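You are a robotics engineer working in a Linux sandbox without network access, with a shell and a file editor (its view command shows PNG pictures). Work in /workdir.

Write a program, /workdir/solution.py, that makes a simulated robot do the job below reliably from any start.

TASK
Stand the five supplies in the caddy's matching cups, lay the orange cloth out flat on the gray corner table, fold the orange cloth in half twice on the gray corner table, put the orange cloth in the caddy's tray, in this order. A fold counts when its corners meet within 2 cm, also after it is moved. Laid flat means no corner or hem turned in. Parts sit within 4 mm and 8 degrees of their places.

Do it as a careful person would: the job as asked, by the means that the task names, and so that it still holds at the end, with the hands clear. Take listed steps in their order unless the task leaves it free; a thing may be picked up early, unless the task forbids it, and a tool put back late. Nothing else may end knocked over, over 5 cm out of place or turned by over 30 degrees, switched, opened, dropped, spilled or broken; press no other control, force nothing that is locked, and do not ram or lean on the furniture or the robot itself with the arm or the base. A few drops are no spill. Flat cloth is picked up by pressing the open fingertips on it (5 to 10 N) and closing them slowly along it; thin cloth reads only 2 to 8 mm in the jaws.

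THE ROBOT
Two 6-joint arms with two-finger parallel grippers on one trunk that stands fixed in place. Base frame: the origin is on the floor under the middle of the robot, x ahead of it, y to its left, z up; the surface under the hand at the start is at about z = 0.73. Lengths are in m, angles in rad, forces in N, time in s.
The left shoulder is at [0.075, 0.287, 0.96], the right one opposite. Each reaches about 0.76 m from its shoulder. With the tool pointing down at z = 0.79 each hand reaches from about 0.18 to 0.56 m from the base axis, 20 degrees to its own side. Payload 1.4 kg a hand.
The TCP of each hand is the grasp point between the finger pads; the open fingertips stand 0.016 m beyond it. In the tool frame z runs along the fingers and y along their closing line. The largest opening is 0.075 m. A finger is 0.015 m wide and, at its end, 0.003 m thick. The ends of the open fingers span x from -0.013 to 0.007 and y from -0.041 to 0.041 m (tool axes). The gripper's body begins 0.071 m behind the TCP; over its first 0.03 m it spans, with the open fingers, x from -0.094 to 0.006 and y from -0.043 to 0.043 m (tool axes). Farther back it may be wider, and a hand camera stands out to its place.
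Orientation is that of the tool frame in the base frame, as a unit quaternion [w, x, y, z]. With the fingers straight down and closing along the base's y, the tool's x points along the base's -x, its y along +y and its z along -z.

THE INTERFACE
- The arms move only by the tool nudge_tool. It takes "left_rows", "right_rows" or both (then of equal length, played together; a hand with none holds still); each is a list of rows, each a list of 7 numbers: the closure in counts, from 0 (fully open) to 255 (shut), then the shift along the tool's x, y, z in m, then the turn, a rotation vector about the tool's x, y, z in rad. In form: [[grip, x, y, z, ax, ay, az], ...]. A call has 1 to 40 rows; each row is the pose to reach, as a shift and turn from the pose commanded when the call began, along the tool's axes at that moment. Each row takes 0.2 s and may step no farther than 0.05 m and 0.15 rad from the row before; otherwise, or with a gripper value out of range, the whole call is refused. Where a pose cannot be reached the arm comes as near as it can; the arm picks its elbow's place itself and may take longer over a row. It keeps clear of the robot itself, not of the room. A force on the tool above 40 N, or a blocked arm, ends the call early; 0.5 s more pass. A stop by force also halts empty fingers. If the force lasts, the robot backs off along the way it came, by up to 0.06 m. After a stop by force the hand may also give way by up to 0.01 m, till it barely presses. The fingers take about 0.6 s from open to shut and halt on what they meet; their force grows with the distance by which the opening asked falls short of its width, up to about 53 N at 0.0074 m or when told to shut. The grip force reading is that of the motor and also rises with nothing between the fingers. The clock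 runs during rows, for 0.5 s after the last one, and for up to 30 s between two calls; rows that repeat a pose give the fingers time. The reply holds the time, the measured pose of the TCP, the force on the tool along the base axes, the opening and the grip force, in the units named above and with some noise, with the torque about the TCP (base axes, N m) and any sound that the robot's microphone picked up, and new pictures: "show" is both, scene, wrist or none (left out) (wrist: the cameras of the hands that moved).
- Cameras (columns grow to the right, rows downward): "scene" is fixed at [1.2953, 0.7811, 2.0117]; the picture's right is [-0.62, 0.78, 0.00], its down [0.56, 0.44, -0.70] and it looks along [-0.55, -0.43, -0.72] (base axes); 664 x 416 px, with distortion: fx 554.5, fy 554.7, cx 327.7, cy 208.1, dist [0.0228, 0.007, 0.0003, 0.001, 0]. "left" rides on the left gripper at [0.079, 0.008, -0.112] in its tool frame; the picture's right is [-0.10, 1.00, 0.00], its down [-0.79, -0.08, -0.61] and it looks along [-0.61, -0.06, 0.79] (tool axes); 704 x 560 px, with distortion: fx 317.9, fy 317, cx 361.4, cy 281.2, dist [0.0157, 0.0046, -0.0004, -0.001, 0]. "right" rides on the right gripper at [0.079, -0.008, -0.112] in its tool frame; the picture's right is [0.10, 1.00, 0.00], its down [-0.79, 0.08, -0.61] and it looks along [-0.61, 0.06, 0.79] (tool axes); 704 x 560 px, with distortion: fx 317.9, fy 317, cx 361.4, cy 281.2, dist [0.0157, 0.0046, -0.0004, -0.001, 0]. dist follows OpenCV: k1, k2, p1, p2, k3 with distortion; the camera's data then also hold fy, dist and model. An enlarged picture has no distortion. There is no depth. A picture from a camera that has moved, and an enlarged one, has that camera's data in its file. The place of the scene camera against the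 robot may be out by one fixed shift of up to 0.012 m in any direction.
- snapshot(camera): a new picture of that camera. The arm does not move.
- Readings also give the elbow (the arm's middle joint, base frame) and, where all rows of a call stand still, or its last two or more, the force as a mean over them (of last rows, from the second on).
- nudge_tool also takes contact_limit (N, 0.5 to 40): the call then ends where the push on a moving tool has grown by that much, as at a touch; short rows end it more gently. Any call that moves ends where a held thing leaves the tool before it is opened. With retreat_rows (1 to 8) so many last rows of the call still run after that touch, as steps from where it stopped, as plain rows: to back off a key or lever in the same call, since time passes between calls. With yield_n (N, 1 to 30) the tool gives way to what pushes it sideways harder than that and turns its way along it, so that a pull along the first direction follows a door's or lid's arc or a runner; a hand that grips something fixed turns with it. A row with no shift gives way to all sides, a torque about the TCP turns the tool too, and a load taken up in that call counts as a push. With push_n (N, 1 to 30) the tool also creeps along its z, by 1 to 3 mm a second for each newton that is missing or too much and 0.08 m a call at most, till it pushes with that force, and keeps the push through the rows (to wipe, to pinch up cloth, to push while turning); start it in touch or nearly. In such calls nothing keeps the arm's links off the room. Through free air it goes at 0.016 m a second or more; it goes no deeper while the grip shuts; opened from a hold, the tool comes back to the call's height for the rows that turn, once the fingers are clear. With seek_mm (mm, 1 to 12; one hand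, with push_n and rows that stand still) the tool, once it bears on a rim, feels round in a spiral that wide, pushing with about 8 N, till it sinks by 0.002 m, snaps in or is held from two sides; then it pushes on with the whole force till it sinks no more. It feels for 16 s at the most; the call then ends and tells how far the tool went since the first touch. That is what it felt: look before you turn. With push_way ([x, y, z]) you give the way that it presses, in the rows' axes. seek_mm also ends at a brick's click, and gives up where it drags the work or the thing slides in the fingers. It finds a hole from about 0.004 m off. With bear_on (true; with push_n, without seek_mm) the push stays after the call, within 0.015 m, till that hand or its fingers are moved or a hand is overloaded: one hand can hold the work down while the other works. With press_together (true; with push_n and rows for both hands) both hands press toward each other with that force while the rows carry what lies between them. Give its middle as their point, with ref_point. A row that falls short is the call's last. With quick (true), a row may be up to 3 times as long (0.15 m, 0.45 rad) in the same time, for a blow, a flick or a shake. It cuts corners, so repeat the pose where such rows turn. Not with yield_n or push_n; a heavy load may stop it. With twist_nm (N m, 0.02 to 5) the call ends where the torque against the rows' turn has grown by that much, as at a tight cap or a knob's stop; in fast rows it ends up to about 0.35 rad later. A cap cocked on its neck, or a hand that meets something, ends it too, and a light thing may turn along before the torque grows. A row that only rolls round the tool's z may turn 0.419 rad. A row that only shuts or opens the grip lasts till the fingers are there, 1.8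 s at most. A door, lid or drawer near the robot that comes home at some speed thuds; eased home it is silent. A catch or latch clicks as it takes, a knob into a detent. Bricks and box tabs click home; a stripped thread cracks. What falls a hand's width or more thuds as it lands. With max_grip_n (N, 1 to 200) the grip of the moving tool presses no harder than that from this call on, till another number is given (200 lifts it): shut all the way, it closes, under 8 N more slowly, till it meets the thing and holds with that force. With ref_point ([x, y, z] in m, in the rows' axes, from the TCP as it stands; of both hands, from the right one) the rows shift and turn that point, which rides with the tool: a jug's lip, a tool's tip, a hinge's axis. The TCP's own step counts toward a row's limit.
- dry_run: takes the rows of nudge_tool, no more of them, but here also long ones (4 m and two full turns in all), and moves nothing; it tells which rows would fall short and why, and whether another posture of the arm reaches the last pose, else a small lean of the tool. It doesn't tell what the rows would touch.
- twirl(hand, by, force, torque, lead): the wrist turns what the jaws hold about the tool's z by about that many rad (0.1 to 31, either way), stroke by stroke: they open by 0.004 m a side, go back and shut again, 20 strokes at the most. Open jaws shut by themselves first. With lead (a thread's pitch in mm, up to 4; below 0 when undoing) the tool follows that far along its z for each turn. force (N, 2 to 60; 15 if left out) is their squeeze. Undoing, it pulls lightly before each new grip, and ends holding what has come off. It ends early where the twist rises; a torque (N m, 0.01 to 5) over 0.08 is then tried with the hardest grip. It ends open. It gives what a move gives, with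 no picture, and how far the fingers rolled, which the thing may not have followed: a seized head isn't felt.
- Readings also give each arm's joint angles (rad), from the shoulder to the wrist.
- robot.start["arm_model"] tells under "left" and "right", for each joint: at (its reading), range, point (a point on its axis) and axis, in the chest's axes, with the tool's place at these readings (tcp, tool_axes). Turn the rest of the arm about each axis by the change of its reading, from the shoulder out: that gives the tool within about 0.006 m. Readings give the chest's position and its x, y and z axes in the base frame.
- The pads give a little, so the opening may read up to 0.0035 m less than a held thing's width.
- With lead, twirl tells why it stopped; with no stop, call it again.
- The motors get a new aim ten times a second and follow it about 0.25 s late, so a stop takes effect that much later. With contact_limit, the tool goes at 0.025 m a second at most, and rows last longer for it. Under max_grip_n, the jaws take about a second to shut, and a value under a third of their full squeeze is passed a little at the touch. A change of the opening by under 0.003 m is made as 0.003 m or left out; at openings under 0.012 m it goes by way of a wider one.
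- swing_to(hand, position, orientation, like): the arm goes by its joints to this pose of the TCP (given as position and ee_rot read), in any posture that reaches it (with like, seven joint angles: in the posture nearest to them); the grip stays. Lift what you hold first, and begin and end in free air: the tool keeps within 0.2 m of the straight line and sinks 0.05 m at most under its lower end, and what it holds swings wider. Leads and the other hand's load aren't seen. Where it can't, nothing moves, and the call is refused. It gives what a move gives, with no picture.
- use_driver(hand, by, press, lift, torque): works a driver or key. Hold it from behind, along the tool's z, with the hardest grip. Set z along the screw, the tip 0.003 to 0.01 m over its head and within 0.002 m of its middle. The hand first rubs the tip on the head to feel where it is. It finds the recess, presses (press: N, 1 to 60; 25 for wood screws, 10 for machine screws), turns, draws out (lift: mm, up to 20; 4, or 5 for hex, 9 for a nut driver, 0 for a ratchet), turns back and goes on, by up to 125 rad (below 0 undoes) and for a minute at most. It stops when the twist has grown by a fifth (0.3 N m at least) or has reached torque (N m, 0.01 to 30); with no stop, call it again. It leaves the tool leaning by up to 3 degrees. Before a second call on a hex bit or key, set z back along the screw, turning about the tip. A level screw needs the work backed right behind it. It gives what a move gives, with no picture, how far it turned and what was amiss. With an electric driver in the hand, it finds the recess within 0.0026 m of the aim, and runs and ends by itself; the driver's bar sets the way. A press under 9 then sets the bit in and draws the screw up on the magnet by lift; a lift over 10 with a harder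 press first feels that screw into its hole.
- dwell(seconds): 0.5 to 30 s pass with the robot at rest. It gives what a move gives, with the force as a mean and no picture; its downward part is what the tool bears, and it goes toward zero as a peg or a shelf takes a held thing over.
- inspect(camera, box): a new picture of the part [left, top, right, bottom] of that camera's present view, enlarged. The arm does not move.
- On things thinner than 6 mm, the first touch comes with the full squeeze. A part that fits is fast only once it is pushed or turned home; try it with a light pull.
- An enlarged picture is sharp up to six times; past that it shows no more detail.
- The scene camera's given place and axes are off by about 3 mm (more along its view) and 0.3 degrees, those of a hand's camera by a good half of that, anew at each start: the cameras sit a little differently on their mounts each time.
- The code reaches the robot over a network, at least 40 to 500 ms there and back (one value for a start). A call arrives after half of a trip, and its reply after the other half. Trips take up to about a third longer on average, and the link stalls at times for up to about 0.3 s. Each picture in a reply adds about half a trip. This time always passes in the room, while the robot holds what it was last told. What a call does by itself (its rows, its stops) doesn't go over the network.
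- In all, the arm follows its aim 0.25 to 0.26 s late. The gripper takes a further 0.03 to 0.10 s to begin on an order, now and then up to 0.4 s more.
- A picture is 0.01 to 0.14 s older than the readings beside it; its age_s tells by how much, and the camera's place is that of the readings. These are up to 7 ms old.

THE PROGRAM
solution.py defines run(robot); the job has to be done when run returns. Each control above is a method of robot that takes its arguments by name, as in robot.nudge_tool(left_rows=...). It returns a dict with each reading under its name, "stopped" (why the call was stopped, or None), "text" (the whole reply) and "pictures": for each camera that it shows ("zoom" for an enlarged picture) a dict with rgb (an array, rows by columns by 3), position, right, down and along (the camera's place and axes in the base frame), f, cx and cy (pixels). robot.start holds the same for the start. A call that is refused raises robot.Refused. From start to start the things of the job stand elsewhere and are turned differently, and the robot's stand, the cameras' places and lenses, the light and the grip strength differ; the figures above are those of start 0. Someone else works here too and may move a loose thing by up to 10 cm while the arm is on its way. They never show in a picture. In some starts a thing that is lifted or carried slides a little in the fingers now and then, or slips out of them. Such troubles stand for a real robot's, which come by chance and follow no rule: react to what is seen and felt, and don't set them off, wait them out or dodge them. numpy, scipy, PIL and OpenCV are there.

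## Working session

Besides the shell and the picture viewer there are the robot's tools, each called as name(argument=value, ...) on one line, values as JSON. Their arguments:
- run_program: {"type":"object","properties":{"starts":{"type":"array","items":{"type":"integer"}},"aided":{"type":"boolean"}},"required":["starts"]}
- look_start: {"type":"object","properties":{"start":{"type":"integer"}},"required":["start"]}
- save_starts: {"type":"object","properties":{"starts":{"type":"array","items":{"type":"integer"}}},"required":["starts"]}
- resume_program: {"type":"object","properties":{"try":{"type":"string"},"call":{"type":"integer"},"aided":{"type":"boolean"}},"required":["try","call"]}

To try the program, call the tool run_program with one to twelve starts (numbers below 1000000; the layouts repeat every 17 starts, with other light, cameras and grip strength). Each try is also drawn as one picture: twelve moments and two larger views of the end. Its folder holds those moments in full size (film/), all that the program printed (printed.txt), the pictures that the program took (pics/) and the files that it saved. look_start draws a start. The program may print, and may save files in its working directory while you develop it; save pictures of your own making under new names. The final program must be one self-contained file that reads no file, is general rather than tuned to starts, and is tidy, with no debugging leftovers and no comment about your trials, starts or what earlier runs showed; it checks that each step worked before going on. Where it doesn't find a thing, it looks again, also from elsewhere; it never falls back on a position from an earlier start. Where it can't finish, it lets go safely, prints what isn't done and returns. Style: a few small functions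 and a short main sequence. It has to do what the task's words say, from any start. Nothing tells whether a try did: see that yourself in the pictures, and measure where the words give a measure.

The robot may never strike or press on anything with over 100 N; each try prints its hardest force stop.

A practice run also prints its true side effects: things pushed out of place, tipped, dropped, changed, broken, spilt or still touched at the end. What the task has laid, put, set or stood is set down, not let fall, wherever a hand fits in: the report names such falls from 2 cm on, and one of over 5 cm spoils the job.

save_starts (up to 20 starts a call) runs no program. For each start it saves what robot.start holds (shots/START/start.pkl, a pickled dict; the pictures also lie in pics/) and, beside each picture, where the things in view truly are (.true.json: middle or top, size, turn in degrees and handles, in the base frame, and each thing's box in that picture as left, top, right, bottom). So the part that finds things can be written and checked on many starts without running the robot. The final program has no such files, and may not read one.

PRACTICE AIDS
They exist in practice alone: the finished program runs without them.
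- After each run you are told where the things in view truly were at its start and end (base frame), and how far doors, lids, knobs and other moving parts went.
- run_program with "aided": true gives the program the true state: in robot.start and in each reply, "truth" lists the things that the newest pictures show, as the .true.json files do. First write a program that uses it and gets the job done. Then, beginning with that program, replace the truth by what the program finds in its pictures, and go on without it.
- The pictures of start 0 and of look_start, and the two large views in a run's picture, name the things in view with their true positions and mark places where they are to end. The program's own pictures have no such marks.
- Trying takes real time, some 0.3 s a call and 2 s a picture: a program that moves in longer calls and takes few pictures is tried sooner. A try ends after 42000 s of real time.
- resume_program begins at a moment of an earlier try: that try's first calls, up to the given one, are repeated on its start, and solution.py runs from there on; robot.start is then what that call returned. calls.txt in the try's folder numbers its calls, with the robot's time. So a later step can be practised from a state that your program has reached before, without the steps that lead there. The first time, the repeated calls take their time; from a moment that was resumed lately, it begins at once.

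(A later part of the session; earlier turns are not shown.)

```bash
cd /workdir; cat src/e_see.py src/f_cloth.py; cat dev/base17.py dev/exp17.py dev/dbg.py dev/sup.py dev/mk.sh
```

```text
# ---------------------------------------------------------------- seeing the cloth

CLOTH_CELL = .002


def orange_at(view, points):
    """Whether the view shows cloth at the points; it looks paler the more aslant it is seen."""
    return sample(view.colour('orange'), view.project(points)) > .1 + .45 * unit(view.eye - points)[..., 2]


class Outline:
    """The cloth as the views show it from above. Its corners go round from the near right one to the near left one."""

    def __init__(self, views, z=TABLE + .002):
        grid = plane(z, CLOTH_CELL, (.1, -.45), (.9, .8))
        seen = sum(sample(view.free, view.project(grid)) for view in views)
        orange = sum(orange_at(view, grid) * 1. for view in views) > .49 * np.maximum(seen, 1)
        _, labels, stats, _ = cv2.connectedComponentsWithStats(cv2.erode(np.uint8(orange), np.ones((5, 5))))
        mask = orange & (cv2.dilate(np.uint8(labels == 1 + np.argmax(np.r_[stats[1:, 4], 0])), np.ones((9, 9))) > 0)
        self.points, self.area = grid[mask], mask.sum() * CLOTH_CELL ** 2
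        self.whole = self.area > .003 and (seen[cv2.dilate(np.uint8(mask), np.ones((5, 5))) > 0] > 0).all()
        if self.area > .003:
            middle, _, angle = cv2.minAreaRect(np.float32(self.points[:, :2]))
            self.middle, self.yaw = level(middle, z), np.radians((angle + 45) % 90 - 45)
            self.corners = np.array([self.points[np.argmax(self.points @ way(self.yaw + k * np.pi / 4))] for k in (-3, -1, 1, 3)])
            self.inner = grid[cv2.distanceTransform(np.uint8(mask), cv2.DIST_L2, 5) * CLOTH_CELL > .045]
            self.sides = norm(np.roll(self.corners, -1, 0) - self.corners)


def see_cloth(rig, point):
    """Looks down at the cloth with the left hand, from more places if need be, till all its outline has been seen."""
    arm, views = rig.left, []
    arm.opening = 0
    for swing, shift in (-.9, 0), (.3, 0), (-.6, -.15), (0, .1), (-1.2, 0), (0, -.3):
        aim = level(point, TABLE) + [0, shift, 0]
        heading = heading_of(aim - arm.shoulder)
        if visit(rig, arm, (look_at(aim, heading + swing * less, tilt, distance, .42)
                            for distance in (.45, .4) for less in (1, .6) for tilt in (.1, .3, -.1, .5, .7))):
            views.append(rig.look(arm))
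            cloth = Outline(views)
            if cloth.whole:
                return cloth
            if cloth.area > .003:
                point = cloth.points.mean(0) - [0, shift, 0]
    raise Failed('the cloth was not found')


def corner_in(view, near, outward):
    """The cloth's corner that points `outward` near the given point, as this view shows it; or None."""
    grid = level(near, 0) + plane(TABLE + .003, .001, (-.05, -.05), (.05, .05))
    points = grid[cv2.morphologyEx(np.uint8(orange_at(view, grid)), cv2.MORPH_OPEN, np.ones((3, 3))) > 0]
    if len(points) < 100:
        return None
    corner = points[np.argsort(points @ outward)[-4:]].mean(0)
    clear = sample(view.free, view.project(corner + .002 * outward)[None])[0] and abs(corner - near)[:2].max() < .047
    return corner if clear else None


# ---------------------------------------------------------------- handling the cloth

SIDE = .302
INSET = .012
FACING = .6


def fingertip(pose):
    return pose[0] + pose[1] @ [np.clip(-.05 * pose[1][2, 0] - .004, -.013, .005), 0, FINGERTIP]


def tip_at(point, axes, height=0.):
    """The pose that has the fingertips so far above this point of the table."""
    return level(point, TABLE + height) - fingertip((0, axes)), axes


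def stance(room, arm, point, heading, tilt, height=0., twist=.45):
    """The pose with the fingertips over the point that is clear and in reach, with as little more twist and tilt as may be."""
    options = itertools.product(np.arange(-8, 9) * .15, np.arange(0, .86 + 1.5 * height - tilt, .07))
    for swing, more in sorted(options, key=lambda option: abs(option[0]) + .8 * option[1]):
        pose = tip_at(point, hand_axes(heading + swing, tilt + more), height)
        x, _, z = pose[0] + pose[1] @ CAMERA
        if abs(swing) < twist + .01 and (x > .205 or z > .9) and room.gap(pose) > .008:
            if arm.reaches(raised(pose, .01)):
                return pose
    raise Failed('the cloth is out of reach')


def slide_path(rig, cloth, middle, yaw):
    """The left hand's poses that drag the cloth to this place, from a spot where friction also turns it aright."""
    arm, room, shift, spin = rig.left, Room(rig, FULL_OPENING), level(middle - cloth.middle, 0), yaw - cloth.yaw
    pull, offsets = turn(-spin / 2 * UP) @ unit(shift), cloth.inner - cloth.middle
    aside = np.clip(norm(cloth.points - cloth.middle).mean() ** 2 * spin / norm(shift), -.1, .1)
    for less, lead in (1, .07), (1, 0), (.6, 0), (.3, -.05), (0, .1):
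        offset = offsets[np.argmin(abs(offsets @ np.cross(pull, UP) - less * aside) + .3 * abs(offsets @ pull - lead))]
        heading, path = heading_of(cloth.middle + offset + shift / 2 - arm.shoulder) - spin / 2, []
        with contextlib.suppress(Failed):
            for share in np.linspace(0, 1.05, 5):
                chord = share * np.sinc(share * spin / 2 / np.pi) / np.sinc(spin / 2 / np.pi) * turn((share - 1) * spin / 2 * UP) @ shift
                path.append(stance(room, arm, cloth.middle + chord + turn(share * spin * UP) @ offset, heading + share * spin, 0))
            return path
    raise Failed('the cloth is out of reach')


def slide(rig, cloth, middle, yaw):
    """Drags the cloth to this place under the left hand's open fingertips."""
    arm, path = rig.left, slide_path(rig, cloth, middle, yaw)
    arm.opening = FULL_OPENING
    rig.move({arm: arm.route(raised(path[0], .02), TABLE + .12)})
    rig.settle({arm: raised(path[0], .006)}, .004, 2)
    rig.move({arm: path[:1]}, step=.004)
    pressing = dict(push_n=5, push_way=(-UP @ arm.pose[1]).tolist())
    rig.play({arm: [arm.reading] * 4}, **pressing)
    rig.move({arm: [raised(pose, fingertip(arm.pose)[2] - TABLE) for pose in path[1:]]}, step=.012, **pressing)
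    rig.move({arm: [raised(arm.pose, .03), arm.leaned(raised(arm.pose, .1))]}, step=.02)


class Hold:
    """Hands on a line across the cloth: in line if there is room for that, else leaning toward each other."""

    def __init__(self, rig, arms, spots, heading):
        self.rig, self.arms, self.room = rig, arms, Room(rig, .04)
        self.spots, self.heading, self.span = spots, heading, norm(spots[-1] - spots[0])
        self.styles = ((0, 0),) if len(arms) == 1 else ((0, .3), (0, .1)) if self.span > .2 else ((0, FACING), (np.pi, FACING))

    def poses(self, points, heading, height, twist):
        return [stance(self.room, arm, point, heading + back, tilt, height, twist)
                for arm, point, (back, tilt) in zip(self.arms, points, self.styles)]

    def carrying(self, middle, heading, height):
        half = max(self.span / 2 - .002, 0) * way(heading)
        return self.poses((middle - half, middle + half), heading, height, 1.2)

    def move(self, stops, **options):
        return self.rig.move(dict(zip(self.arms, map(list, zip(*stops)))), **options)

    def approach(self):
        """Brings the open hands near the spots, drawn back along the fingers."""
        self.axes = [axes for _, axes in self.poses(self.spots, self.heading, 0, .45)]
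        for arm in self.arms:
            arm.opening = .04
        near = [spot - .08 * axes[:, 2] for spot, axes in zip(self.spots, self.axes)]
        self.move([self.poses(near, self.heading, height, 1.2) for height in (.19, .07)], step=.04)

    def edges(self, lengths):
        """For each hand, the corners that it sees at these distances before and behind its spot."""
        ahead, found = way(self.heading - np.pi / 2), []
        for arm, spot, out in zip(self.arms, self.spots, (-way(self.heading), way(self.heading))):
            view = self.rig.look(arm)
            found.append([corner_in(view, spot + INSET * out + length * ahead, unit(out + np.sign(length) * ahead)) for length in lengths])
        return found

    def pinch(self, opening, force):
        """Presses the open fingertips on the spots, closes them slowly and lifts a little."""
        rig = self.rig
        above = lambda height: [tip_at(spot, axes, height) for spot, axes in zip(self.spots, self.axes)]
        for arm in self.arms:
            arm.opening = opening
        self.move([above(.025), above(.012)], step=.02)
        rig.settle(dict(zip(self.arms, above(.009))), .0025, 4)
        self.move([above(0)], step=.004)
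        rig.press(self.arms, force)
        rig.set_fingers(self.arms, 0, int(opening / .005), max_grip_n=200)
        rig.set_fingers(self.arms, 0, 2)
        rig.press(self.arms, -force)
        self.move([[tip_at(fingertip(arm.pose), axes, .03) for arm, axes in zip(self.arms, self.axes)]], step=.012)

    def lay(self, end, heading, onward, run_up, floor=0., length=.147):
        """Lifts the cloth till it hangs and trails it down, toward `onward`, so that the hands come to rest round `end`."""
        middle, start, hang = np.mean(self.spots, 0), end - (length + run_up) * onward, length + .033 + 5 * floor
        stops = [self.carrying(middle, self.heading, height) for height in (hang / 2, hang)]
        stops += [self.carrying(middle + share * (start - middle), self.heading + share * (heading - self.heading), hang)
                  for share in (.25, .5, .75, 1, 1)]
        down = [self.carrying(end - share * length * onward, heading, floor + .008 + share * (length - .02)) for share in (1, .57, .14, 0)]
        self.move(stops, step=.025)
        self.move(down, step=.015)
        self.rig.settle(dict(zip(self.arms, self.carrying(end, heading, floor + .005))), .004, 1)

    def release(self, shift):
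        self.rig.set_fingers(self.arms, .025, 4)
        poses = [(arm.pose[0] + shift, arm.pose[1]) for arm in self.arms]
        self.move([[arm.leaned(raised(pose, up)) for arm, pose in zip(self.arms, poses)] for up in (.004, .08)], step=.015)


def caddy_left(rig):
    origin, axes = rig.caddy
    return (origin + box((-PLATE[0], PLATE[0]), (-PLATE[1], PLATE[1]), [0]) @ axes.T)[:, 1].max()
def show_cloth(rig,cloth,name): log(name,'sides',mm(cloth.sides),'mid',mm(cloth.middle[:2]),'yaw %.0f'%np.degrees(cloth.yaw))
_mv=Hold.move
def _m(self,stops,**k):
    st=_mv(self,stops,**k)
    if st: log('MOVE',st[:70])
    return st
Hold.move=_m
def place_cloth(rig,cloth,goal,yaw,within,name):
    for _ in range(2):
        if norm((cloth.middle-goal)[:2])<within and abs(cloth.yaw-yaw)<.17: break
        slide(rig,cloth,goal,yaw); cloth=see_cloth(rig,goal)
    return cloth
def vecs(rig,name,c,n=2,frame=0):
    t=tr(zoom(rig,c,.17,name),'orange cloth')
    if not t: return log(name,None)
    old=DBG.get('C'); DBG['C']=C=np.array(t['own_corners']); g=gaps(dict(truth=[t])); W=m1([a.width for a in rig.arms[::-1]]); R=turn(frame*UP); dim=3 if 'hang' in name else 2
    if n==1: log(name,[mm(((C[i]-C[j])@R)[:dim]) for i,j in((1,2),(0,3))],'top',mm(t['top_z']-TABLE),W if dim==3 else '')
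    elif n==2: log(name,'=%d'%max(g),[mm(((C[i]-C.mean(0))@R)[:dim]) for i in(1,2,3,0)],'top',mm(t['top_z']-TABLE),W if dim==3 else '')
    elif n==3 and old is not None: log(name,[mm(((C[i]-old[i])@R)[:2]) for i in(1,2,3,0)])
class Grip(Hold):
    roll=0; stretch=0
    def poses(s,points,heading,height,twist):
        P=super().poses(points,heading,height,twist)
        return [tip_at(p,turn(s.roll*way(heading))@ax,height) for p,(_,ax) in zip(points,P)] if s.roll else P
    def carrying(s,middle,heading,height):
        half=(s.span/2+s.stretch)*way(heading); return s.poses((middle-half,middle+half),heading,height,1.2)
    def pinch(s,opening,force,rest=0,lift=.04,watch=False):
        rig=s.rig; above=lambda h:[tip_at(p,ax,h+rest) for p,ax in zip(s.spots,s.axes)]
        for arm,o in zip(s.arms,np.broadcast_to(opening,len(s.arms))): arm.opening=o
        s.move([above(.03),above(.014)],step=.02); rig.settle(dict(zip(s.arms,above(.011))),.0025,4); s.move([above(0)],step=.004); note=[]
        for _ in range(4):
            if force: rig.press(s.arms,force)
            note.append([round(a.push) for a in s.arms])
            if not _: note.append([mm(fingertip(a.pose)-level(p,TABLE)) for a,p in zip(s.arms,s.spots)])
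            r=rig.set_fingers(s.arms,0,1,max_grip_n=25); note.append(m1([a.width for a in s.arms]))
            if not r['stopped']:
                if force: rig.press(s.arms,-force)
                break
            note.append('STOP')
            for a in s.arms: a.opening=max(a.width-.004,0)
        rig.set_fingers(s.arms,0,2,max_grip_n=200); s.spots=[fingertip(a.pose) for a in s.arms]; s.span=norm((s.spots[0]-s.spots[-1])[:2])
        log(' pinch',*note,m1([a.width for a in s.arms]),'span',mm(s.span))
        if watch: vecs(rig,' drawn',np.mean(s.spots,0),3)
        s.roll=0; s.room=Room(rig,.025); s.move([s.carrying(np.mean(s.spots,0),s.heading,lift+rest)],step=.012)
    def lay(s,end,heading,onward,run_up,floor,length,name,n):
        rig=s.rig; middle,start,hang=np.mean(s.spots,0),end-(length+run_up)*onward,length+.033+8*floor
        if n==2: [rig.look(a) for a in s.arms]
        stops=[s.carrying(middle,s.heading,h) for h in(hang/2,hang)]+[s.carrying(middle+t*(start-middle),s.heading+t*(heading-s.heading),hang) for t in(.25,.5,.75,1,1)]
        down=[s.carrying(end-t*length*onward,heading,floor+.008+t*(length-.02)) for t in(1,.57,.14,0)]
        s.move(stops,step=.025); s.frame=heading_of(onward); s.onward=onward; s.floor=floor; s.last=heading
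        if n==2: vecs(rig,name+'_hang',level(start,TABLE+.08),n,s.frame)
        s.move(down,step=.015); rig.settle(dict(zip(s.arms,s.carrying(end,heading,floor+.005))),.004,1); s.ends=[fingertip(a.pose) for a in s.arms]
    def let_go(s,over):
        s.rig.set_fingers(s.arms,.025,4); poses=[(a.pose[0]+(over or .003)*s.onward,a.pose[1]) for a in s.arms]
        if over: s.move([[raised(p,.003) for p in poses]],step=.005)
        s.move([[a.leaned(raised(p,up)) for a,p in zip(s.arms,poses)] for up in(.006,.08)],step=.015); park(s.rig,*s.arms)
def drape(rig,cloth,insets,force,op,end,name,n,stretch,over):
    C=cloth.corners; ahead=unit(C[1]-C[0]+(C[2]-C[3])*(n==1)); v=np.cross(UP,ahead); a=(C[0]+C[1])/2; b=(C[2]+C[3])/2
    if n==2:
        d=(cloth.points-a)[abs((cloth.points-a)@ahead)<.02]@v; log(' edges',mm([d.min(),d.max(),(b-a)@v])); a,b=a+d.min()*v,a+d.max()*v
    h=Grip(rig,(rig.right,rig.left),[a+insets[0]*v,b-insets[1]*v],heading_of(v)); h.stretch=stretch; h.approach(); note=[]
    for i,arm in enumerate(h.arms):
        view=rig.look(arm); pair,out=((C[3],C[2]),v) if i and n==1 else((C[0],C[1]),-v); e=[corner_in(view,c,unit(out+k*ahead)) for c,k in zip(pair,(-1,1))]
        if e[0] is not None and e[1] is not None: u=unit(e[1]-e[0]); d=((e[0]+e[1])/2-h.spots[i])@u; h.spots[i]=h.spots[i]+d*u; note.append((mm(d),mm(norm(e[0]-e[1]))))
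        else: note.append(None)
        h.spots[i]=h.spots[i]-.003*ahead*(n==1)
    if n==2: log(' centre',*note)
    h.pinch(op,force,watch=n==2); h.lay(end,np.pi/2,way(0),.04,0,.147,name,n); h.let_go(over); vecs(rig,name,end-[.07,0,0],n); return h
def to_strip(rig,x=.435):
    for s in rig.supplies: s.done=True
    cloth=see_cloth(rig,[.5,.33]); y0=np.clip(caddy_left(rig)+.085,.09,.155)
    cloth=place_cloth(rig,cloth,np.array([.41,y0+.14,TABLE]),0,.035,'slid'); park(rig,rig.left)
    drape(rig,cloth,(.012,.012),8,.04,np.array([.42,y0+.135,TABLE]),'fold1',1,-.0005,0)
    cloth=see_cloth(rig,[.35,y0+.135]); goal=np.array([x,y0+.077,TABLE])
    slide(rig,cloth,goal,np.pi/2); cloth=see_cloth(rig,goal)
    if cloth.sides[0]<.2: raise Failed('not turned')
    cloth=place_cloth(rig,cloth,goal,0,.02,'slid'); park(rig,rig.left); vecs(rig,'strip',goal,1); return cloth,y0
KINDS=dict(t18=(45,.018,.018,.055),t26=(45,.026,.026,.075),c40=(90,.024,.02,.046),r30=(135,.012,.012,.036),r42=(135,.018,.018,.048))
def corners(rig,name,c,rad=.15):
    t=tr(zoom(rig,c,rad,name),'orange cloth'); DBG['C']=np.array(t['own_corners']) if t else DBG['C']; return DBG['C']
def ends(rig,cloth,kind,rest=0,force=8,op=None,deeper=0):
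    H,along,inward,opening=KINDS[kind]; C=cloth.corners; ex=unit(C[1]-C[0]+C[2]-C[3]); ey=np.cross(UP,ex); H=np.radians(H)
    at=lambda c,side:c+((along+deeper)*ex+side*(inward+deeper)*ey)/2**.5
    h=Grip(rig,(rig.right,rig.left),[at(C[0],1),C[3]+.017*ex-.014*ey],heading_of(ey)); h.styles=((H-np.pi/2,.5),(np.pi,.7)); h.stretch=-.002; h.approach(); note=[]
    for i,(arm,c,side) in enumerate(zip(h.arms,(C[0],C[3]),(1,-1))):
        e=corner_in(rig.look(arm),c,-unit(ex+side*ey)); note.append(e is not None and mm((e-c)[:2]))
        if e is not None and not i: h.spots[i]=at(e,side)
    log(' seen',*note); h.pinch((op or opening,.046),force,rest,.03); h.opening=op or opening; return h
def state(rig,h,name,c):
    C=corners(rig,name,c); f=fingertip(rig.right.pose); log(name,[mm(C[i]-f) for i in(0,3)],'B',[mm(C[i]-f) for i in(1,2)] if name!='up' else '',m1([a.width for a in h.arms])); return C
def s_lay(rig,h,xb):
    mid=np.mean(h.spots,0); H=np.pi/2; L=.28; at=lambda x,z:h.carrying(np.array([xb+x,mid[1],TABLE]),H,z); [rig.look(a) for a in h.arms]
    state(rig,h,'up',h.spots[0]); h.move([at(.04,.1),at(.04,.2),at(-.02,L+.04),at(-.02,L+.04)],step=.03)
    C=corners(rig,'hang',np.array([xb,mid[1],TABLE+.15]),.2); log('hang B',mm(C[1]-C[2]),'A',mm(C[0]-C[3]),'z',mm(C[1,2]-TABLE))
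    h.move([at(-.01,L-.01),at(.07,.2),at(.155,.12),at(.13,.09),at(.075,.04),at(.05,.03)],step=.015); rig.look(rig.right)
    x=mid*1; x[0]=xb+.05
    for z in (.018,.012):
        C=corners(rig,'aim',x,.12); d=level(C[1]+C[2]-C[0]-C[3],0)/2; x=np.mean([fingertip(a.pose) for a in h.arms],0)+d; log(' aim',mm(d[:2])); h.move([h.carrying(x,H,z)],step=.008); rig.settle(dict(zip(h.arms,h.carrying(x,H,z))),.003,2)
    h.move([h.carrying(x,H,.005)],step=.005); state(rig,h,'down',x); [rig.look(a) for a in h.arms]
def off(rig,h,name,c):
    rig.set_fingers(h.arms,h.opening*.7,4); h.move([[a.leaned(raised(a.pose,up)) for a in h.arms] for up in(.03,.08)],step=.015); rig.look(rig.right); park(rig,*h.arms); return show(rig,name,c)
def show(rig,name,c):
    C=corners(rig,name,c); m=C.mean(0); m[2]=TABLE; log(name,'=%d'%(1e3*max(norm(a-b) for a in C for b in C)),[mm(C[i]-m) for i in(0,3,1,2)]); return C
def pat(rig,C,c):
    p=C.mean(0); h=Grip(rig,(rig.right,),[p],np.pi/4); arm=rig.right; arm.opening=.012; ax=h.poses([p],np.pi/4,0,.45)[0][1]; p=p+.008*way(np.pi/4)
    rig.move({arm:arm.route(tip_at(p,ax,.05),TABLE+.15)},step=.045); h.move([[tip_at(p,ax,.003)]],step=.008); rig.set_fingers([arm],.05,5); h.move([[arm.leaned(raised(arm.pose,.08))]],step=.02); park(rig,arm); return show(rig,'pat',c)
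def run_cloth(robot,k):
    rig=begin(robot); kind=['t18','t26','c40','r30','t18','t26','c40','r42','t18','t26','c40','r42'][k]; log(kind)
    cloth,y0=to_strip(rig); h=ends(rig,cloth,kind); s_lay(rig,h,.3); c=np.array([.37,y0+.07,TABLE]); C=off(rig,h,'fold2',c); C=pat(rig,C,c)
    cloth=see_cloth(rig,c); park(rig,rig.left); h=ends(rig,cloth,kind,force=12); C=corners(rig,'up4',h.spots[0]); log('up4',[mm(C[i]-fingertip(rig.right.pose)) for i in(0,3,1,2)])
    h.lay(level([.32,y0+.077],TABLE),np.pi/2,way(np.pi),.0,0,.135,'again',1); off(rig,h,'again',c)
def run(robot):
    DBG['cap']=400
    try: run_cloth(robot,START//17)
    except (TimeUp,Failed) as e: print('ended',repr(e))

# ---- dev helpers
import os,pickle,time
np.set_printoptions(suppress=True,precision=3,linewidth=200)
START=int(os.getcwd().split('start')[-1]) if 'start' in os.getcwd() else 0
DBG=dict(n=0)
def tr(r,name): return next((t for t in r.get('truth',[]) if t['name']==name),None)
def zoom(rig,c,rad,name):
    robot=rig.robot
    if 's' not in DBG: DBG['s']=robot.start['pictures']['scene'] if 'scene' in robot.start.get('pictures',{}) else robot.snapshot(camera='scene')['pictures']['scene']
    p=DBG['s']; d=np.array(c)-p['position']; z=d@p['along']; u=np.array([p['f']*(d@p['right'])/z+p['cx'],p['f']*(d@p['down'])/z+p['cy']]); w=rad*p['f']/z
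    H,W=p['rgb'].shape[:2]; u=np.clip(u,[w*1.3,w*.82],[W-1-w*1.3,H-1-w*.82])
    r=robot.inspect(camera='scene',box=[int(b) for b in(u[0]-w*1.3,u[1]-w*.82,u[0]+w*1.3,u[1]+w*.82)])
    DBG['n']+=1; cv2.imwrite('z%02d_%s.jpg'%(DBG['n'],name),r['pictures']['zoom']['rgb'][...,::-1]); return r
def keep(view,name):
    DBG['n']+=1; cv2.imwrite('z%02d_%s.jpg'%(DBG['n'],name),view.rgb[...,::-1])
def gaps(r):
    t=tr(r,'orange cloth')
    if not t: return None
    C=np.array(t['own_corners']); return [int(1e3*norm(C[i]-C[j])) for i,j in((0,1),(2,3),(1,2),(0,3),(0,2),(1,3))]
_call=Rig.play
def _logged(self,tracks,opening=None,**k):
    r=_call(self,tracks,opening,**k); k.update({a.side+'_rows':t for a,t in tracks.items()}); DBG['c']=DBG.get('c',0)+1; DBG['r']=r
    opts={a:(len(b) if a.endswith('rows') else np.round(b,2).tolist() if isinstance(b,list) else b) for a,b in k.items()}
    extra={a:b for a,b in r.items() if not a.startswith(('left','right','chest','stopped in')) and a not in('t','text','truth','pictures','stopped')}
    with open('trace.txt','a') as f:
        print(DBG['c'],r['t'],opts,*[f"| {a.side[0]} {a.pose[0]} q{a.q.round(2)} w{a.width} F{r[a.side+'_wrist_force']}" for a in self.arms if a.side+'_rows' in k],[l for l in r['text'].split('\n') if not l.startswith(('left_','right_','chest','t:','truth')) and 'png' not in l and 'joints allow' not in l and l] or '',file=f)
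    #with open('texts.txt','a') as f: print(DBG['c'],[l for l in r['text'].split('\n') if not l.startswith(('left_','right_','chest','t:','truth'))],'\n',file=f)
    if r['t']>DBG.get('cap',400): raise TimeUp()
    return r
class TimeUp(Exception): pass
Rig.play=_logged
def dump(view,tag,**k):
    d={a:b for a,b in view.__dict__.items() if a not in('maps','free','whole','rgb','arm')}
    with open('views.pkl','ab') as f: pickle.dump(dict(tag=tag,t=DBG['r']['t'],view=d|dict(arm=view.arm.__dict__),jpg=cv2.imencode('.jpg',view.rgb,[cv2.IMWRITE_JPEG_QUALITY,95])[1],whole=cv2.imencode('.png',view.whole)[1],truth=DBG['r'].get('truth'),**k),f)
NAMES=dict(white='alcohol bottle',purple='glue stick',yellow='grease jar',red='needle tube',blue='oil bottle')
mm=lambda v:np.round(np.array(v)*1e3).astype(int).tolist()
m1=lambda v:np.round(np.array(v)*1e3,1).tolist()
def log(*a):
    with open('log.txt','a') as f: print('%.0f'%DBG['r']['t'],*[str(x).replace(', ',',') for x in a],file=f)
def wrap(name,show,owner=None):
    f=getattr(owner,name) if owner else globals()[name]
    def g(*a,**k):
        r=f(*a,**k); log(name,show(r,*a,**k)); return r
    setattr(owner,name,g) if owner else globals().__setitem__(name,g)
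_look=Rig.look
def _l(self,arm):
    v=_look(self,arm); DBG['v']=v; DBG.setdefault('T',{}).update({t['name']:t for t in DBG['r'].get('truth') or []})
    dump(v,'look',state=self.state.copy(),cov=self.cov.copy(),done=[s.done for s in self.supplies],arms=[dict(a.__dict__) for a in self.arms]); return v
Rig.look=_l
_allows=Rig.allows
def _a(self,paths):
    rows={arm.side+'_rows':arm.rows(arm.readings_for(poses)) for arm,poses in paths.items()}
    try: t=self.robot.dry_run(**rows)['text']
    except self.robot.Refused as e: t='fall short refused '+str(e)
    if 'fall short' in t:
        with open('dry.txt','a') as f: print(DBG['r']['t'],[(a.side,len(p),p[-1][0]) for a,p in paths.items()],t[:130].replace('\n',' '),file=f)
    return 'fall short' not in t
Rig.allows=_a

def _reg(r,rig,s,held0,**k):
    held,c=r; place=in_room(twisted(rig.right.pose,c),held); t=DBG['T'].get(s.name); k=DBG['T'].get('green caddy'); o=''
    if t and k:
        C=(level(k['centre'],TABLE),turn(np.radians(k['yaw'])*UP)); o=f"err{mm(place[:3]-s.in_cup(rig.caddy)[:3]-(t['centre']-s.in_cup(C)[:3]))} tilt {np.degrees(np.arccos(place[5])):.0f}/{t['tilt']}"
    return f"{s.colour} held{mm(held[:3])} {np.degrees(np.arctan2(-held[3],-held[5])):.0f} corr{mm(c[:3])} off{mm(place[:3]-s.half*place[3:]-s.in_cup(rig.caddy)[:3]+s.half*UP)} m{DBG['m']} {o}"
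_fit=Supply.fit
def _f(self,*a): r=_fit(self,*a); DBG['m']=r[1].round(1).tolist(); return r
Supply.fit=_f
_steer=Landing.steer
def _s(self,*shifts): _steer(self,*shifts); DBG.setdefault('st',[]).append(('W' if len(shifts[0])==2 else '')+','.join(map(str,mm(self.off)))+'/%.0f'%self.arm.push)
Landing.steer=_s
wrap('aim',lambda r,l,h:(len(DBG.get('st',[])),DBG.pop('st',[0])[-1:]),Landing); wrap('enter',lambda r,l:(bool(r),' '.join(DBG.pop('st',[]))),Landing); wrap('rest',lambda r,l:' '.join(DBG.pop('st',[])),Landing)
wrap('regard',_reg); wrap('take',lambda r,rig,s,g,o:(s.colour,r is not None and mm(r[:3]),rig.right.width)); wrap('put',lambda r,rig,s,h,g,*a:(s.colour,g,bool(s.done)))
wrap('survey',lambda r,rig,*a:[(s.colour,s.place is not None and int(s.place[5]>.9)) for s in rig.supplies if not s.done]); wrap('check_cups',lambda r,rig:[bool(s.done) for s in rig.supplies])
def begin(robot):
    rig=Rig(robot); rig.set_fingers(rig.arms,0); park(rig,*rig.arms)
    for arm in rig.arms: calibrate(rig,arm); park(rig,arm)
    return rig
def run_supplies(robot):
    rig=begin(robot)
    try: stand_supplies(rig)
    except Failed as e: print(e)
    park(rig,rig.right)
#!/bin/bash
cd /workdir; cat src/[a-z]_*.py > dev/prog.py
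```

```bash
cd /workdir; cat dev/exp16.py; ls runs/024 | head -30; ls runs/024/* | head -40
```

```text
def show_cloth(rig,cloth,name): log(name,'sides',mm(cloth.sides),'mid',mm(cloth.middle[:2]),'yaw %.0f'%np.degrees(cloth.yaw))
_mv=Hold.move
def _m(self,stops,**k):
    st=_mv(self,stops,**k)
    if st: log('MOVE',st[:70])
    return st
Hold.move=_m
def place_cloth(rig,cloth,goal,yaw,within,name):
    for _ in range(2):
        if norm((cloth.middle-goal)[:2])<within and abs(cloth.yaw-yaw)<.17: break
        slide(rig,cloth,goal,yaw); cloth=see_cloth(rig,goal)
    return cloth
def vecs(rig,name,c,n=2,frame=0):
    t=tr(zoom(rig,c,.17,name),'orange cloth')
    if not t: return log(name,None)
    old=DBG.get('C'); DBG['C']=C=np.array(t['own_corners']); g=gaps(dict(truth=[t])); W=m1([a.width for a in rig.arms[::-1]]); R=turn(frame*UP); dim=3 if 'hang' in name else 2
    if n==1: log(name,[mm(((C[i]-C[j])@R)[:dim]) for i,j in((1,2),(0,3))],'top',mm(t['top_z']-TABLE),W if dim==3 else '')
    elif n==2: log(name,'=%d'%max(g),[mm(((C[i]-C.mean(0))@R)[:dim]) for i in(1,2,3,0)],'top',mm(t['top_z']-TABLE),W if dim==3 else '')
    elif n==3 and old is not None: log(name,[mm(((C[i]-old[i])@R)[:2]) for i in(1,2,3,0)])
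class Grip(Hold):
    roll=0; stretch=0
    def poses(s,points,heading,height,twist):
        P=super().poses(points,heading,height,twist)
        return [tip_at(p,turn(s.roll*way(heading))@ax,height) for p,(_,ax) in zip(points,P)] if s.roll else P
    def carrying(s,middle,heading,height):
        half=(s.span/2+s.stretch)*way(heading); return s.poses((middle-half,middle+half),heading,height,1.2)
    def pinch(s,opening,force,rest=0,lift=.04,watch=False):
        rig=s.rig; above=lambda h:[tip_at(p,ax,h+rest) for p,ax in zip(s.spots,s.axes)]
        for arm in s.arms: arm.opening=opening
        s.move([above(.03),above(.014)],step=.02); rig.settle(dict(zip(s.arms,above(.011))),.0025,4); s.move([above(0)],step=.004); note=[]
        for _ in range(4):
            if force: rig.press(s.arms,force)
            note.append([round(a.push) for a in s.arms])
            if not _: note.append([mm(fingertip(a.pose)-level(p,TABLE)) for a,p in zip(s.arms,s.spots)])
            r=rig.set_fingers(s.arms,0,1,max_grip_n=25); note.append(m1([a.width for a in s.arms]))
            if not r['stopped']:
                if force: rig.press(s.arms,-force)
                break
            note.append('STOP')
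            for a in s.arms: a.opening=max(a.width-.004,0)
        rig.set_fingers(s.arms,0,2,max_grip_n=200); s.spots=[fingertip(a.pose) for a in s.arms]; s.span=norm((s.spots[0]-s.spots[-1])[:2])
        log(' pinch',*note,m1([a.width for a in s.arms]),'span',mm(s.span))
        if watch: vecs(rig,' drawn',np.mean(s.spots,0),3)
        s.roll=0; s.room=Room(rig,.025); s.move([s.carrying(np.mean(s.spots,0),s.heading,lift+rest)],step=.012)
    def lay(s,end,heading,onward,run_up,floor,length,name,n):
        rig=s.rig; middle,start,hang=np.mean(s.spots,0),end-(length+run_up)*onward,length+.033+8*floor
        if n==2: [rig.look(a) for a in s.arms]
        stops=[s.carrying(middle,s.heading,h) for h in(hang/2,hang)]+[s.carrying(middle+t*(start-middle),s.heading+t*(heading-s.heading),hang) for t in(.25,.5,.75,1,1)]
        down=[s.carrying(end-t*length*onward,heading,floor+.008+t*(length-.02)) for t in(1,.57,.14,0)]
        s.move(stops,step=.025); s.frame=heading_of(onward); s.onward=onward; s.floor=floor; s.last=heading
        if n==2: vecs(rig,name+'_hang',level(start,TABLE+.08),n,s.frame)
        s.move(down,step=.015); rig.settle(dict(zip(s.arms,s.carrying(end,heading,floor+.005))),.004,1); s.ends=[fingertip(a.pose) for a in s.arms]
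    def let_go(s,over):
        s.rig.set_fingers(s.arms,.02,4); poses=[(a.pose[0]+(over or .003)*s.onward,a.pose[1]) for a in s.arms]
        if over: s.move([[raised(p,.003) for p in poses]],step=.005)
        s.move([[a.leaned(raised(p,up)) for a,p in zip(s.arms,poses)] for up in(.006,.08)],step=.015); park(s.rig,*s.arms)
def drape(rig,cloth,insets,force,op,end,name,n,stretch,over):
    C=cloth.corners; ahead=unit(C[1]-C[0]+(C[2]-C[3])*(n==1)); v=np.cross(UP,ahead); a=(C[0]+C[1])/2; b=(C[2]+C[3])/2
    if n==2:
        d=(cloth.points-a)[abs((cloth.points-a)@ahead)<.02]@v; log(' edges',mm([d.min(),d.max(),(b-a)@v])); a,b=a+d.min()*v,a+d.max()*v
    h=Grip(rig,(rig.right,rig.left),[a+insets[0]*v,b-insets[1]*v],heading_of(v)); h.stretch=stretch; h.approach(); note=[]
    for i,arm in enumerate(h.arms):
        view=rig.look(arm); pair,out=((C[3],C[2]),v) if i and n==1 else((C[0],C[1]),-v); e=[corner_in(view,c,unit(out+k*ahead)) for c,k in zip(pair,(-1,1))]
        if e[0] is not None and e[1] is not None: u=unit(e[1]-e[0]); d=((e[0]+e[1])/2-h.spots[i])@u; h.spots[i]=h.spots[i]+d*u; note.append((mm(d),mm(norm(e[0]-e[1]))))
        else: note.append(None)
        h.spots[i]=h.spots[i]-.003*ahead*(n==1)
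    if n==2: log(' centre',*note)
    h.pinch(op,force,watch=n==2); h.lay(end,np.pi/2,way(0),.04,0,.147,name,n); h.let_go(over); vecs(rig,name,end-[.07,0,0],n); return h
def regrip(rig,old,shift,force,op):
    v=unit(level(old.ends[1]-old.ends[0],0)); h=Grip(rig,old.arms,[p+shift*old.onward for p in old.ends],heading_of(v)); h.stretch=.001; h.approach(); [rig.look(a) for a in h.arms]
    h.pinch(op,force,.003,watch=True); return h
def to_strip(rig,stretch,over):
    for s in rig.supplies: s.done=True
    cloth=see_cloth(rig,[.5,.33]); y0=np.clip(caddy_left(rig)+.085,.09,.155)
    cloth=place_cloth(rig,cloth,np.array([.41,y0+.14,TABLE]),0,.035,'slid'); park(rig,rig.left)
    drape(rig,cloth,(.012,.012),8,.04,np.array([.42,y0+.135,TABLE]),'fold1',1,stretch,over)
    cloth=see_cloth(rig,[.35,y0+.135]); goal=np.array([.405,y0+.077,TABLE])
    slide(rig,cloth,goal,np.pi/2); cloth=see_cloth(rig,goal)
    if cloth.sides[0]<.2: raise Failed('not turned')
    cloth=place_cloth(rig,cloth,goal,0,.025,'slid'); park(rig,rig.left); vecs(rig,'strip',goal,1); return cloth,y0
def run_cloth(robot,k):
    rig=begin(robot); inset=(.018,.028)[k%2]; force=(8,14)[k//2%2]; over=(0,0,.025)[k//4]; again=(0,6,6)[k//4]; stretch=(.002,.005)[k%3>0]
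    log('inset',mm(inset),'force',force,'over',mm(over),'again',again,'stretch',mm(stretch))
    cloth,y0=to_strip(rig,stretch,(0,.025)[k%3==2]); end=np.array([.43,y0+.077,TABLE]); shift=.01 if over else .006
    h=drape(rig,cloth,(inset,.018),force,.04,end,'fold2',2,.001,over)
    h=regrip(rig,h,shift,again,.04); o,a=rig.caddy; out=-a[:,1]
    h.lay(o+a@[0,-.035-.052,0],heading_of(-a[:,0]),out,.025,FLOOR,.147,'tray',2); h.let_go(over); vecs(rig,'tray',o,2,h.frame)
def run(robot):
    DBG['cap']=380
    try: run_cloth(robot,START//17)
    except (TimeUp,Failed) as e: print('ended',repr(e))ls: cannot access 'runs/024': No such file or directory
ls: cannot access 'runs/024/*': No such file or directory
```

```bash
cd /workdir; ls runs | tail -40; ls runs | wc -l; du -sh runs; df -h . | tail -1
```

```text
021_start36
021_start54
021_start72
021_start90
022_start0
022_start108
022_start126
022_start144
022_start162
022_start18
022_start180
022_start198
022_start36
022_start54
022_start72
022_start90
023_start0
023_start108
023_start126
023_start144
023_start162
023_start18
023_start180
023_start198
023_start36
023_start54
023_start72
023_start90
024_start0
024_start108
024_start126
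024_start144
024_start162
024_start18
024_start180
024_start198
024_start36
024_start54
024_start72
024_start90
147
3.2G	runs
/dev/vda        252G  4.7G   77G   6% /
```

```bash
cd /workdir; for s in 0 18 36 54; do echo == $s; cat runs/024_start$s/log.txt; done; ls runs/024_start0 runs/019_start*/ | head -80
```

```text
== 0
46 t18
97  pinch [8,11] [[0,0,-1],[-1,1,3]] [2.1,2.3] [2.1,2.1] span 274
121 fold1 [[-8,7],[-4,8]] top 16 
154 strip [[-8,-8],[-8,-4]] top 16 
160  seen [-6,-7] [1,-5]
174  pinch [10,12] [[-3,-5,-2],[3,0,2]] [1.9,5.3] [1.7,3.6] span 127
177 up [[2,-7,2],[4,-4,1]] B  [1.7,3.6]
180 hang B [39,-64,21] A [-3,-3,1] z 65
189  aim [-42,79]
193  aim [-30,34]
196 down [[7,-8,3],[9,-4,2]] B [[15,0,-10],[-56,45,-10]] [1.5,3.6]
207 fold2 =84 [[-1,-22,1],[-2,-11,1],[34,-10,1],[-32,43,1]]
221 pat =84 [[-1,-22,1],[-2,-11,1],[34,-10,1],[-32,43,1]]
235  seen [-9,-9] [1,1]
247  pinch [13,20] [[0,-1,-4],[1,-1,5]] [2.3,11.1] [2.1,4.0] span 130
248 up4 [[6,-5,2],[10,3,2],[24,-7,-10],[-47,44,-10]]
266 again =73 [[-18,-19,1],[-17,-10,1],[50,-5,1],[-13,33,1]]
== 18
50 t26
104  pinch [6,12] [[-2,-2,-1],[-1,1,4]] [2.4,2.7] [2.2,2.4] span 270
133 fold1 [[11,1],[-4,2]] top 21 
190 strip [[1,15],[0,-5]] top 22 
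197  seen [2,-5] [-9,-11]
213  pinch [9,10] [[-1,-3,-2],[1,1,1]] [3.0,5.1] [2.7,3.8] span 119
217 up [[-14,-16,5],[-13,-17,1]] B  [2.7,3.8]
221 hang B [-2,-5,22] A [-3,-9,16] z 89
230  aim [44,-45]
233  aim [2,-18]
236 down [[-15,-12,6],[-15,2,-6]] B [[16,-31,-8],[-46,-6,-8]] [2.7,3.8]
248 fold2 =66 [[-3,-1,1],[3,14,3],[29,-22,1],[-29,10,1]]
262 pat =68 [[-9,0,2],[6,14,3],[30,-27,1],[-25,13,1]]
280  seen [0,-2] [-25,-19]
297  pinch [13,14] [[-3,-2,-3],[3,1,3]] [2.7,3.8] [2.4,2.4] span 84
299 up4 [[-16,-11,7],[5,-1,10],[39,-73,-26],[-25,-18,6]]
322 again =198 [[-74,-23,1],[26,37,7],[123,4,1],[-74,-16,1]]
== 36
43 c40
91  pinch [9,14] [[-1,-1,1],[-2,1,5]] [2.3,2.1] [2.1,1.8] span 282
124 fold1 [[-7,7],[-5,7]] top 15 
158 strip [[-6,-7],[-7,-6]] top 15 
164  seen [-5,-1] [-6,-13]
175  pinch [10,15] [[2,3,2],[1,-3,3]] [2.6,11.2] [2.3,4.7] span 106
178 up [[2,-17,-2],[2,-12,-2]] B  [2.3,4.4]
181 hang B [-5,15,11] A [-1,-6,-1] z 52
189  aim [-68,31]
193  aim [-40,16]
196 down [[4,-17,-3],[4,-11,-4]] B [[-28,7,-11],[-38,-12,-2]] [2.3,4.4]
208 fold2 =36 [[14,-13,1],[14,-3,1],[-7,16,1],[-20,0,4]]
== 54
46 r30
96  pinch [13,11] [[1,2,7],[1,1,3]] [2.5,2.5] [2.2,2.2] span 270
119 fold1 [[-5,5],[-8,7]] top 14 
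153 strip [[-5,-4],[-6,-10]] top 13 
160  seen [-8,9] [-4,-7]
171  pinch [14,10] [[1,0,8],[4,0,2]] [1.9,4.7] [1.9,4.3] span 105
174 up [[12,-8,2],[-22,-8,-22]] B  [1.9,4.3]
178 hang B [16,0,0] A [-13,-8,47] z 33
187  aim [-81,53]
191  aim [-8,13]
195 down [[12,-9,0],[60,-4,-9]] B [[34,-11,-10],[23,20,-10]] [1.9,4.3]
212 fold2 =63 [[-28,-23,3],[31,1,3],[5,-5,1],[-6,26,1]]
227 pat =67 [[-34,-19,3],[31,-2,3],[5,-5,1],[-1,26,1]]
runs/019_start109/:
calls.txt
dry.txt
film
film.png
log.txt
pics
printed.txt
solution.py
trace.txt
views.pkl
z01_slid[400,254].jpg
z02_fold1_over.jpg
z03_fold1_met.jpg
z04_fold1.jpg
z05_one.jpg
z06_turned.jpg
z07_fold2_over.jpg
z08_fold2_met.jpg
z09_fold2.jpg
z10_two.jpg

runs/019_start117/:
calls.txt
film
film.png
log.txt
pics
printed.txt
solution.py
trace.txt
views.pkl
z01_slid[400,230].jpg
z02_fold1_over.jpg
z03_fold1_met.jpg
z04_fold1.jpg
z05_one.jpg
z06_turned.jpg
z07_slid[395,167].jpg
z08_fold2_over.jpg
z09_fold2_met.jpg
z10_fold2.jpg
z11_two.jpg
z12_pinch3.jpg
z13_laid.jpg
z14_tray.jpg

runs/019_start25/:
calls.txt
dry.txt
film
film.png
log.txt
pics
printed.txt
solution.py
trace.txt
views.pkl

runs/019_start4/:
calls.txt
dry.txt
film
film.png
log.txt
pics
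printed.txt
solution.py
trace.txt
views.pkl

runs/019_start51/:
calls.txt
dry.txt
film
film.png
log.txt
pics
printed.txt
solution.py
```

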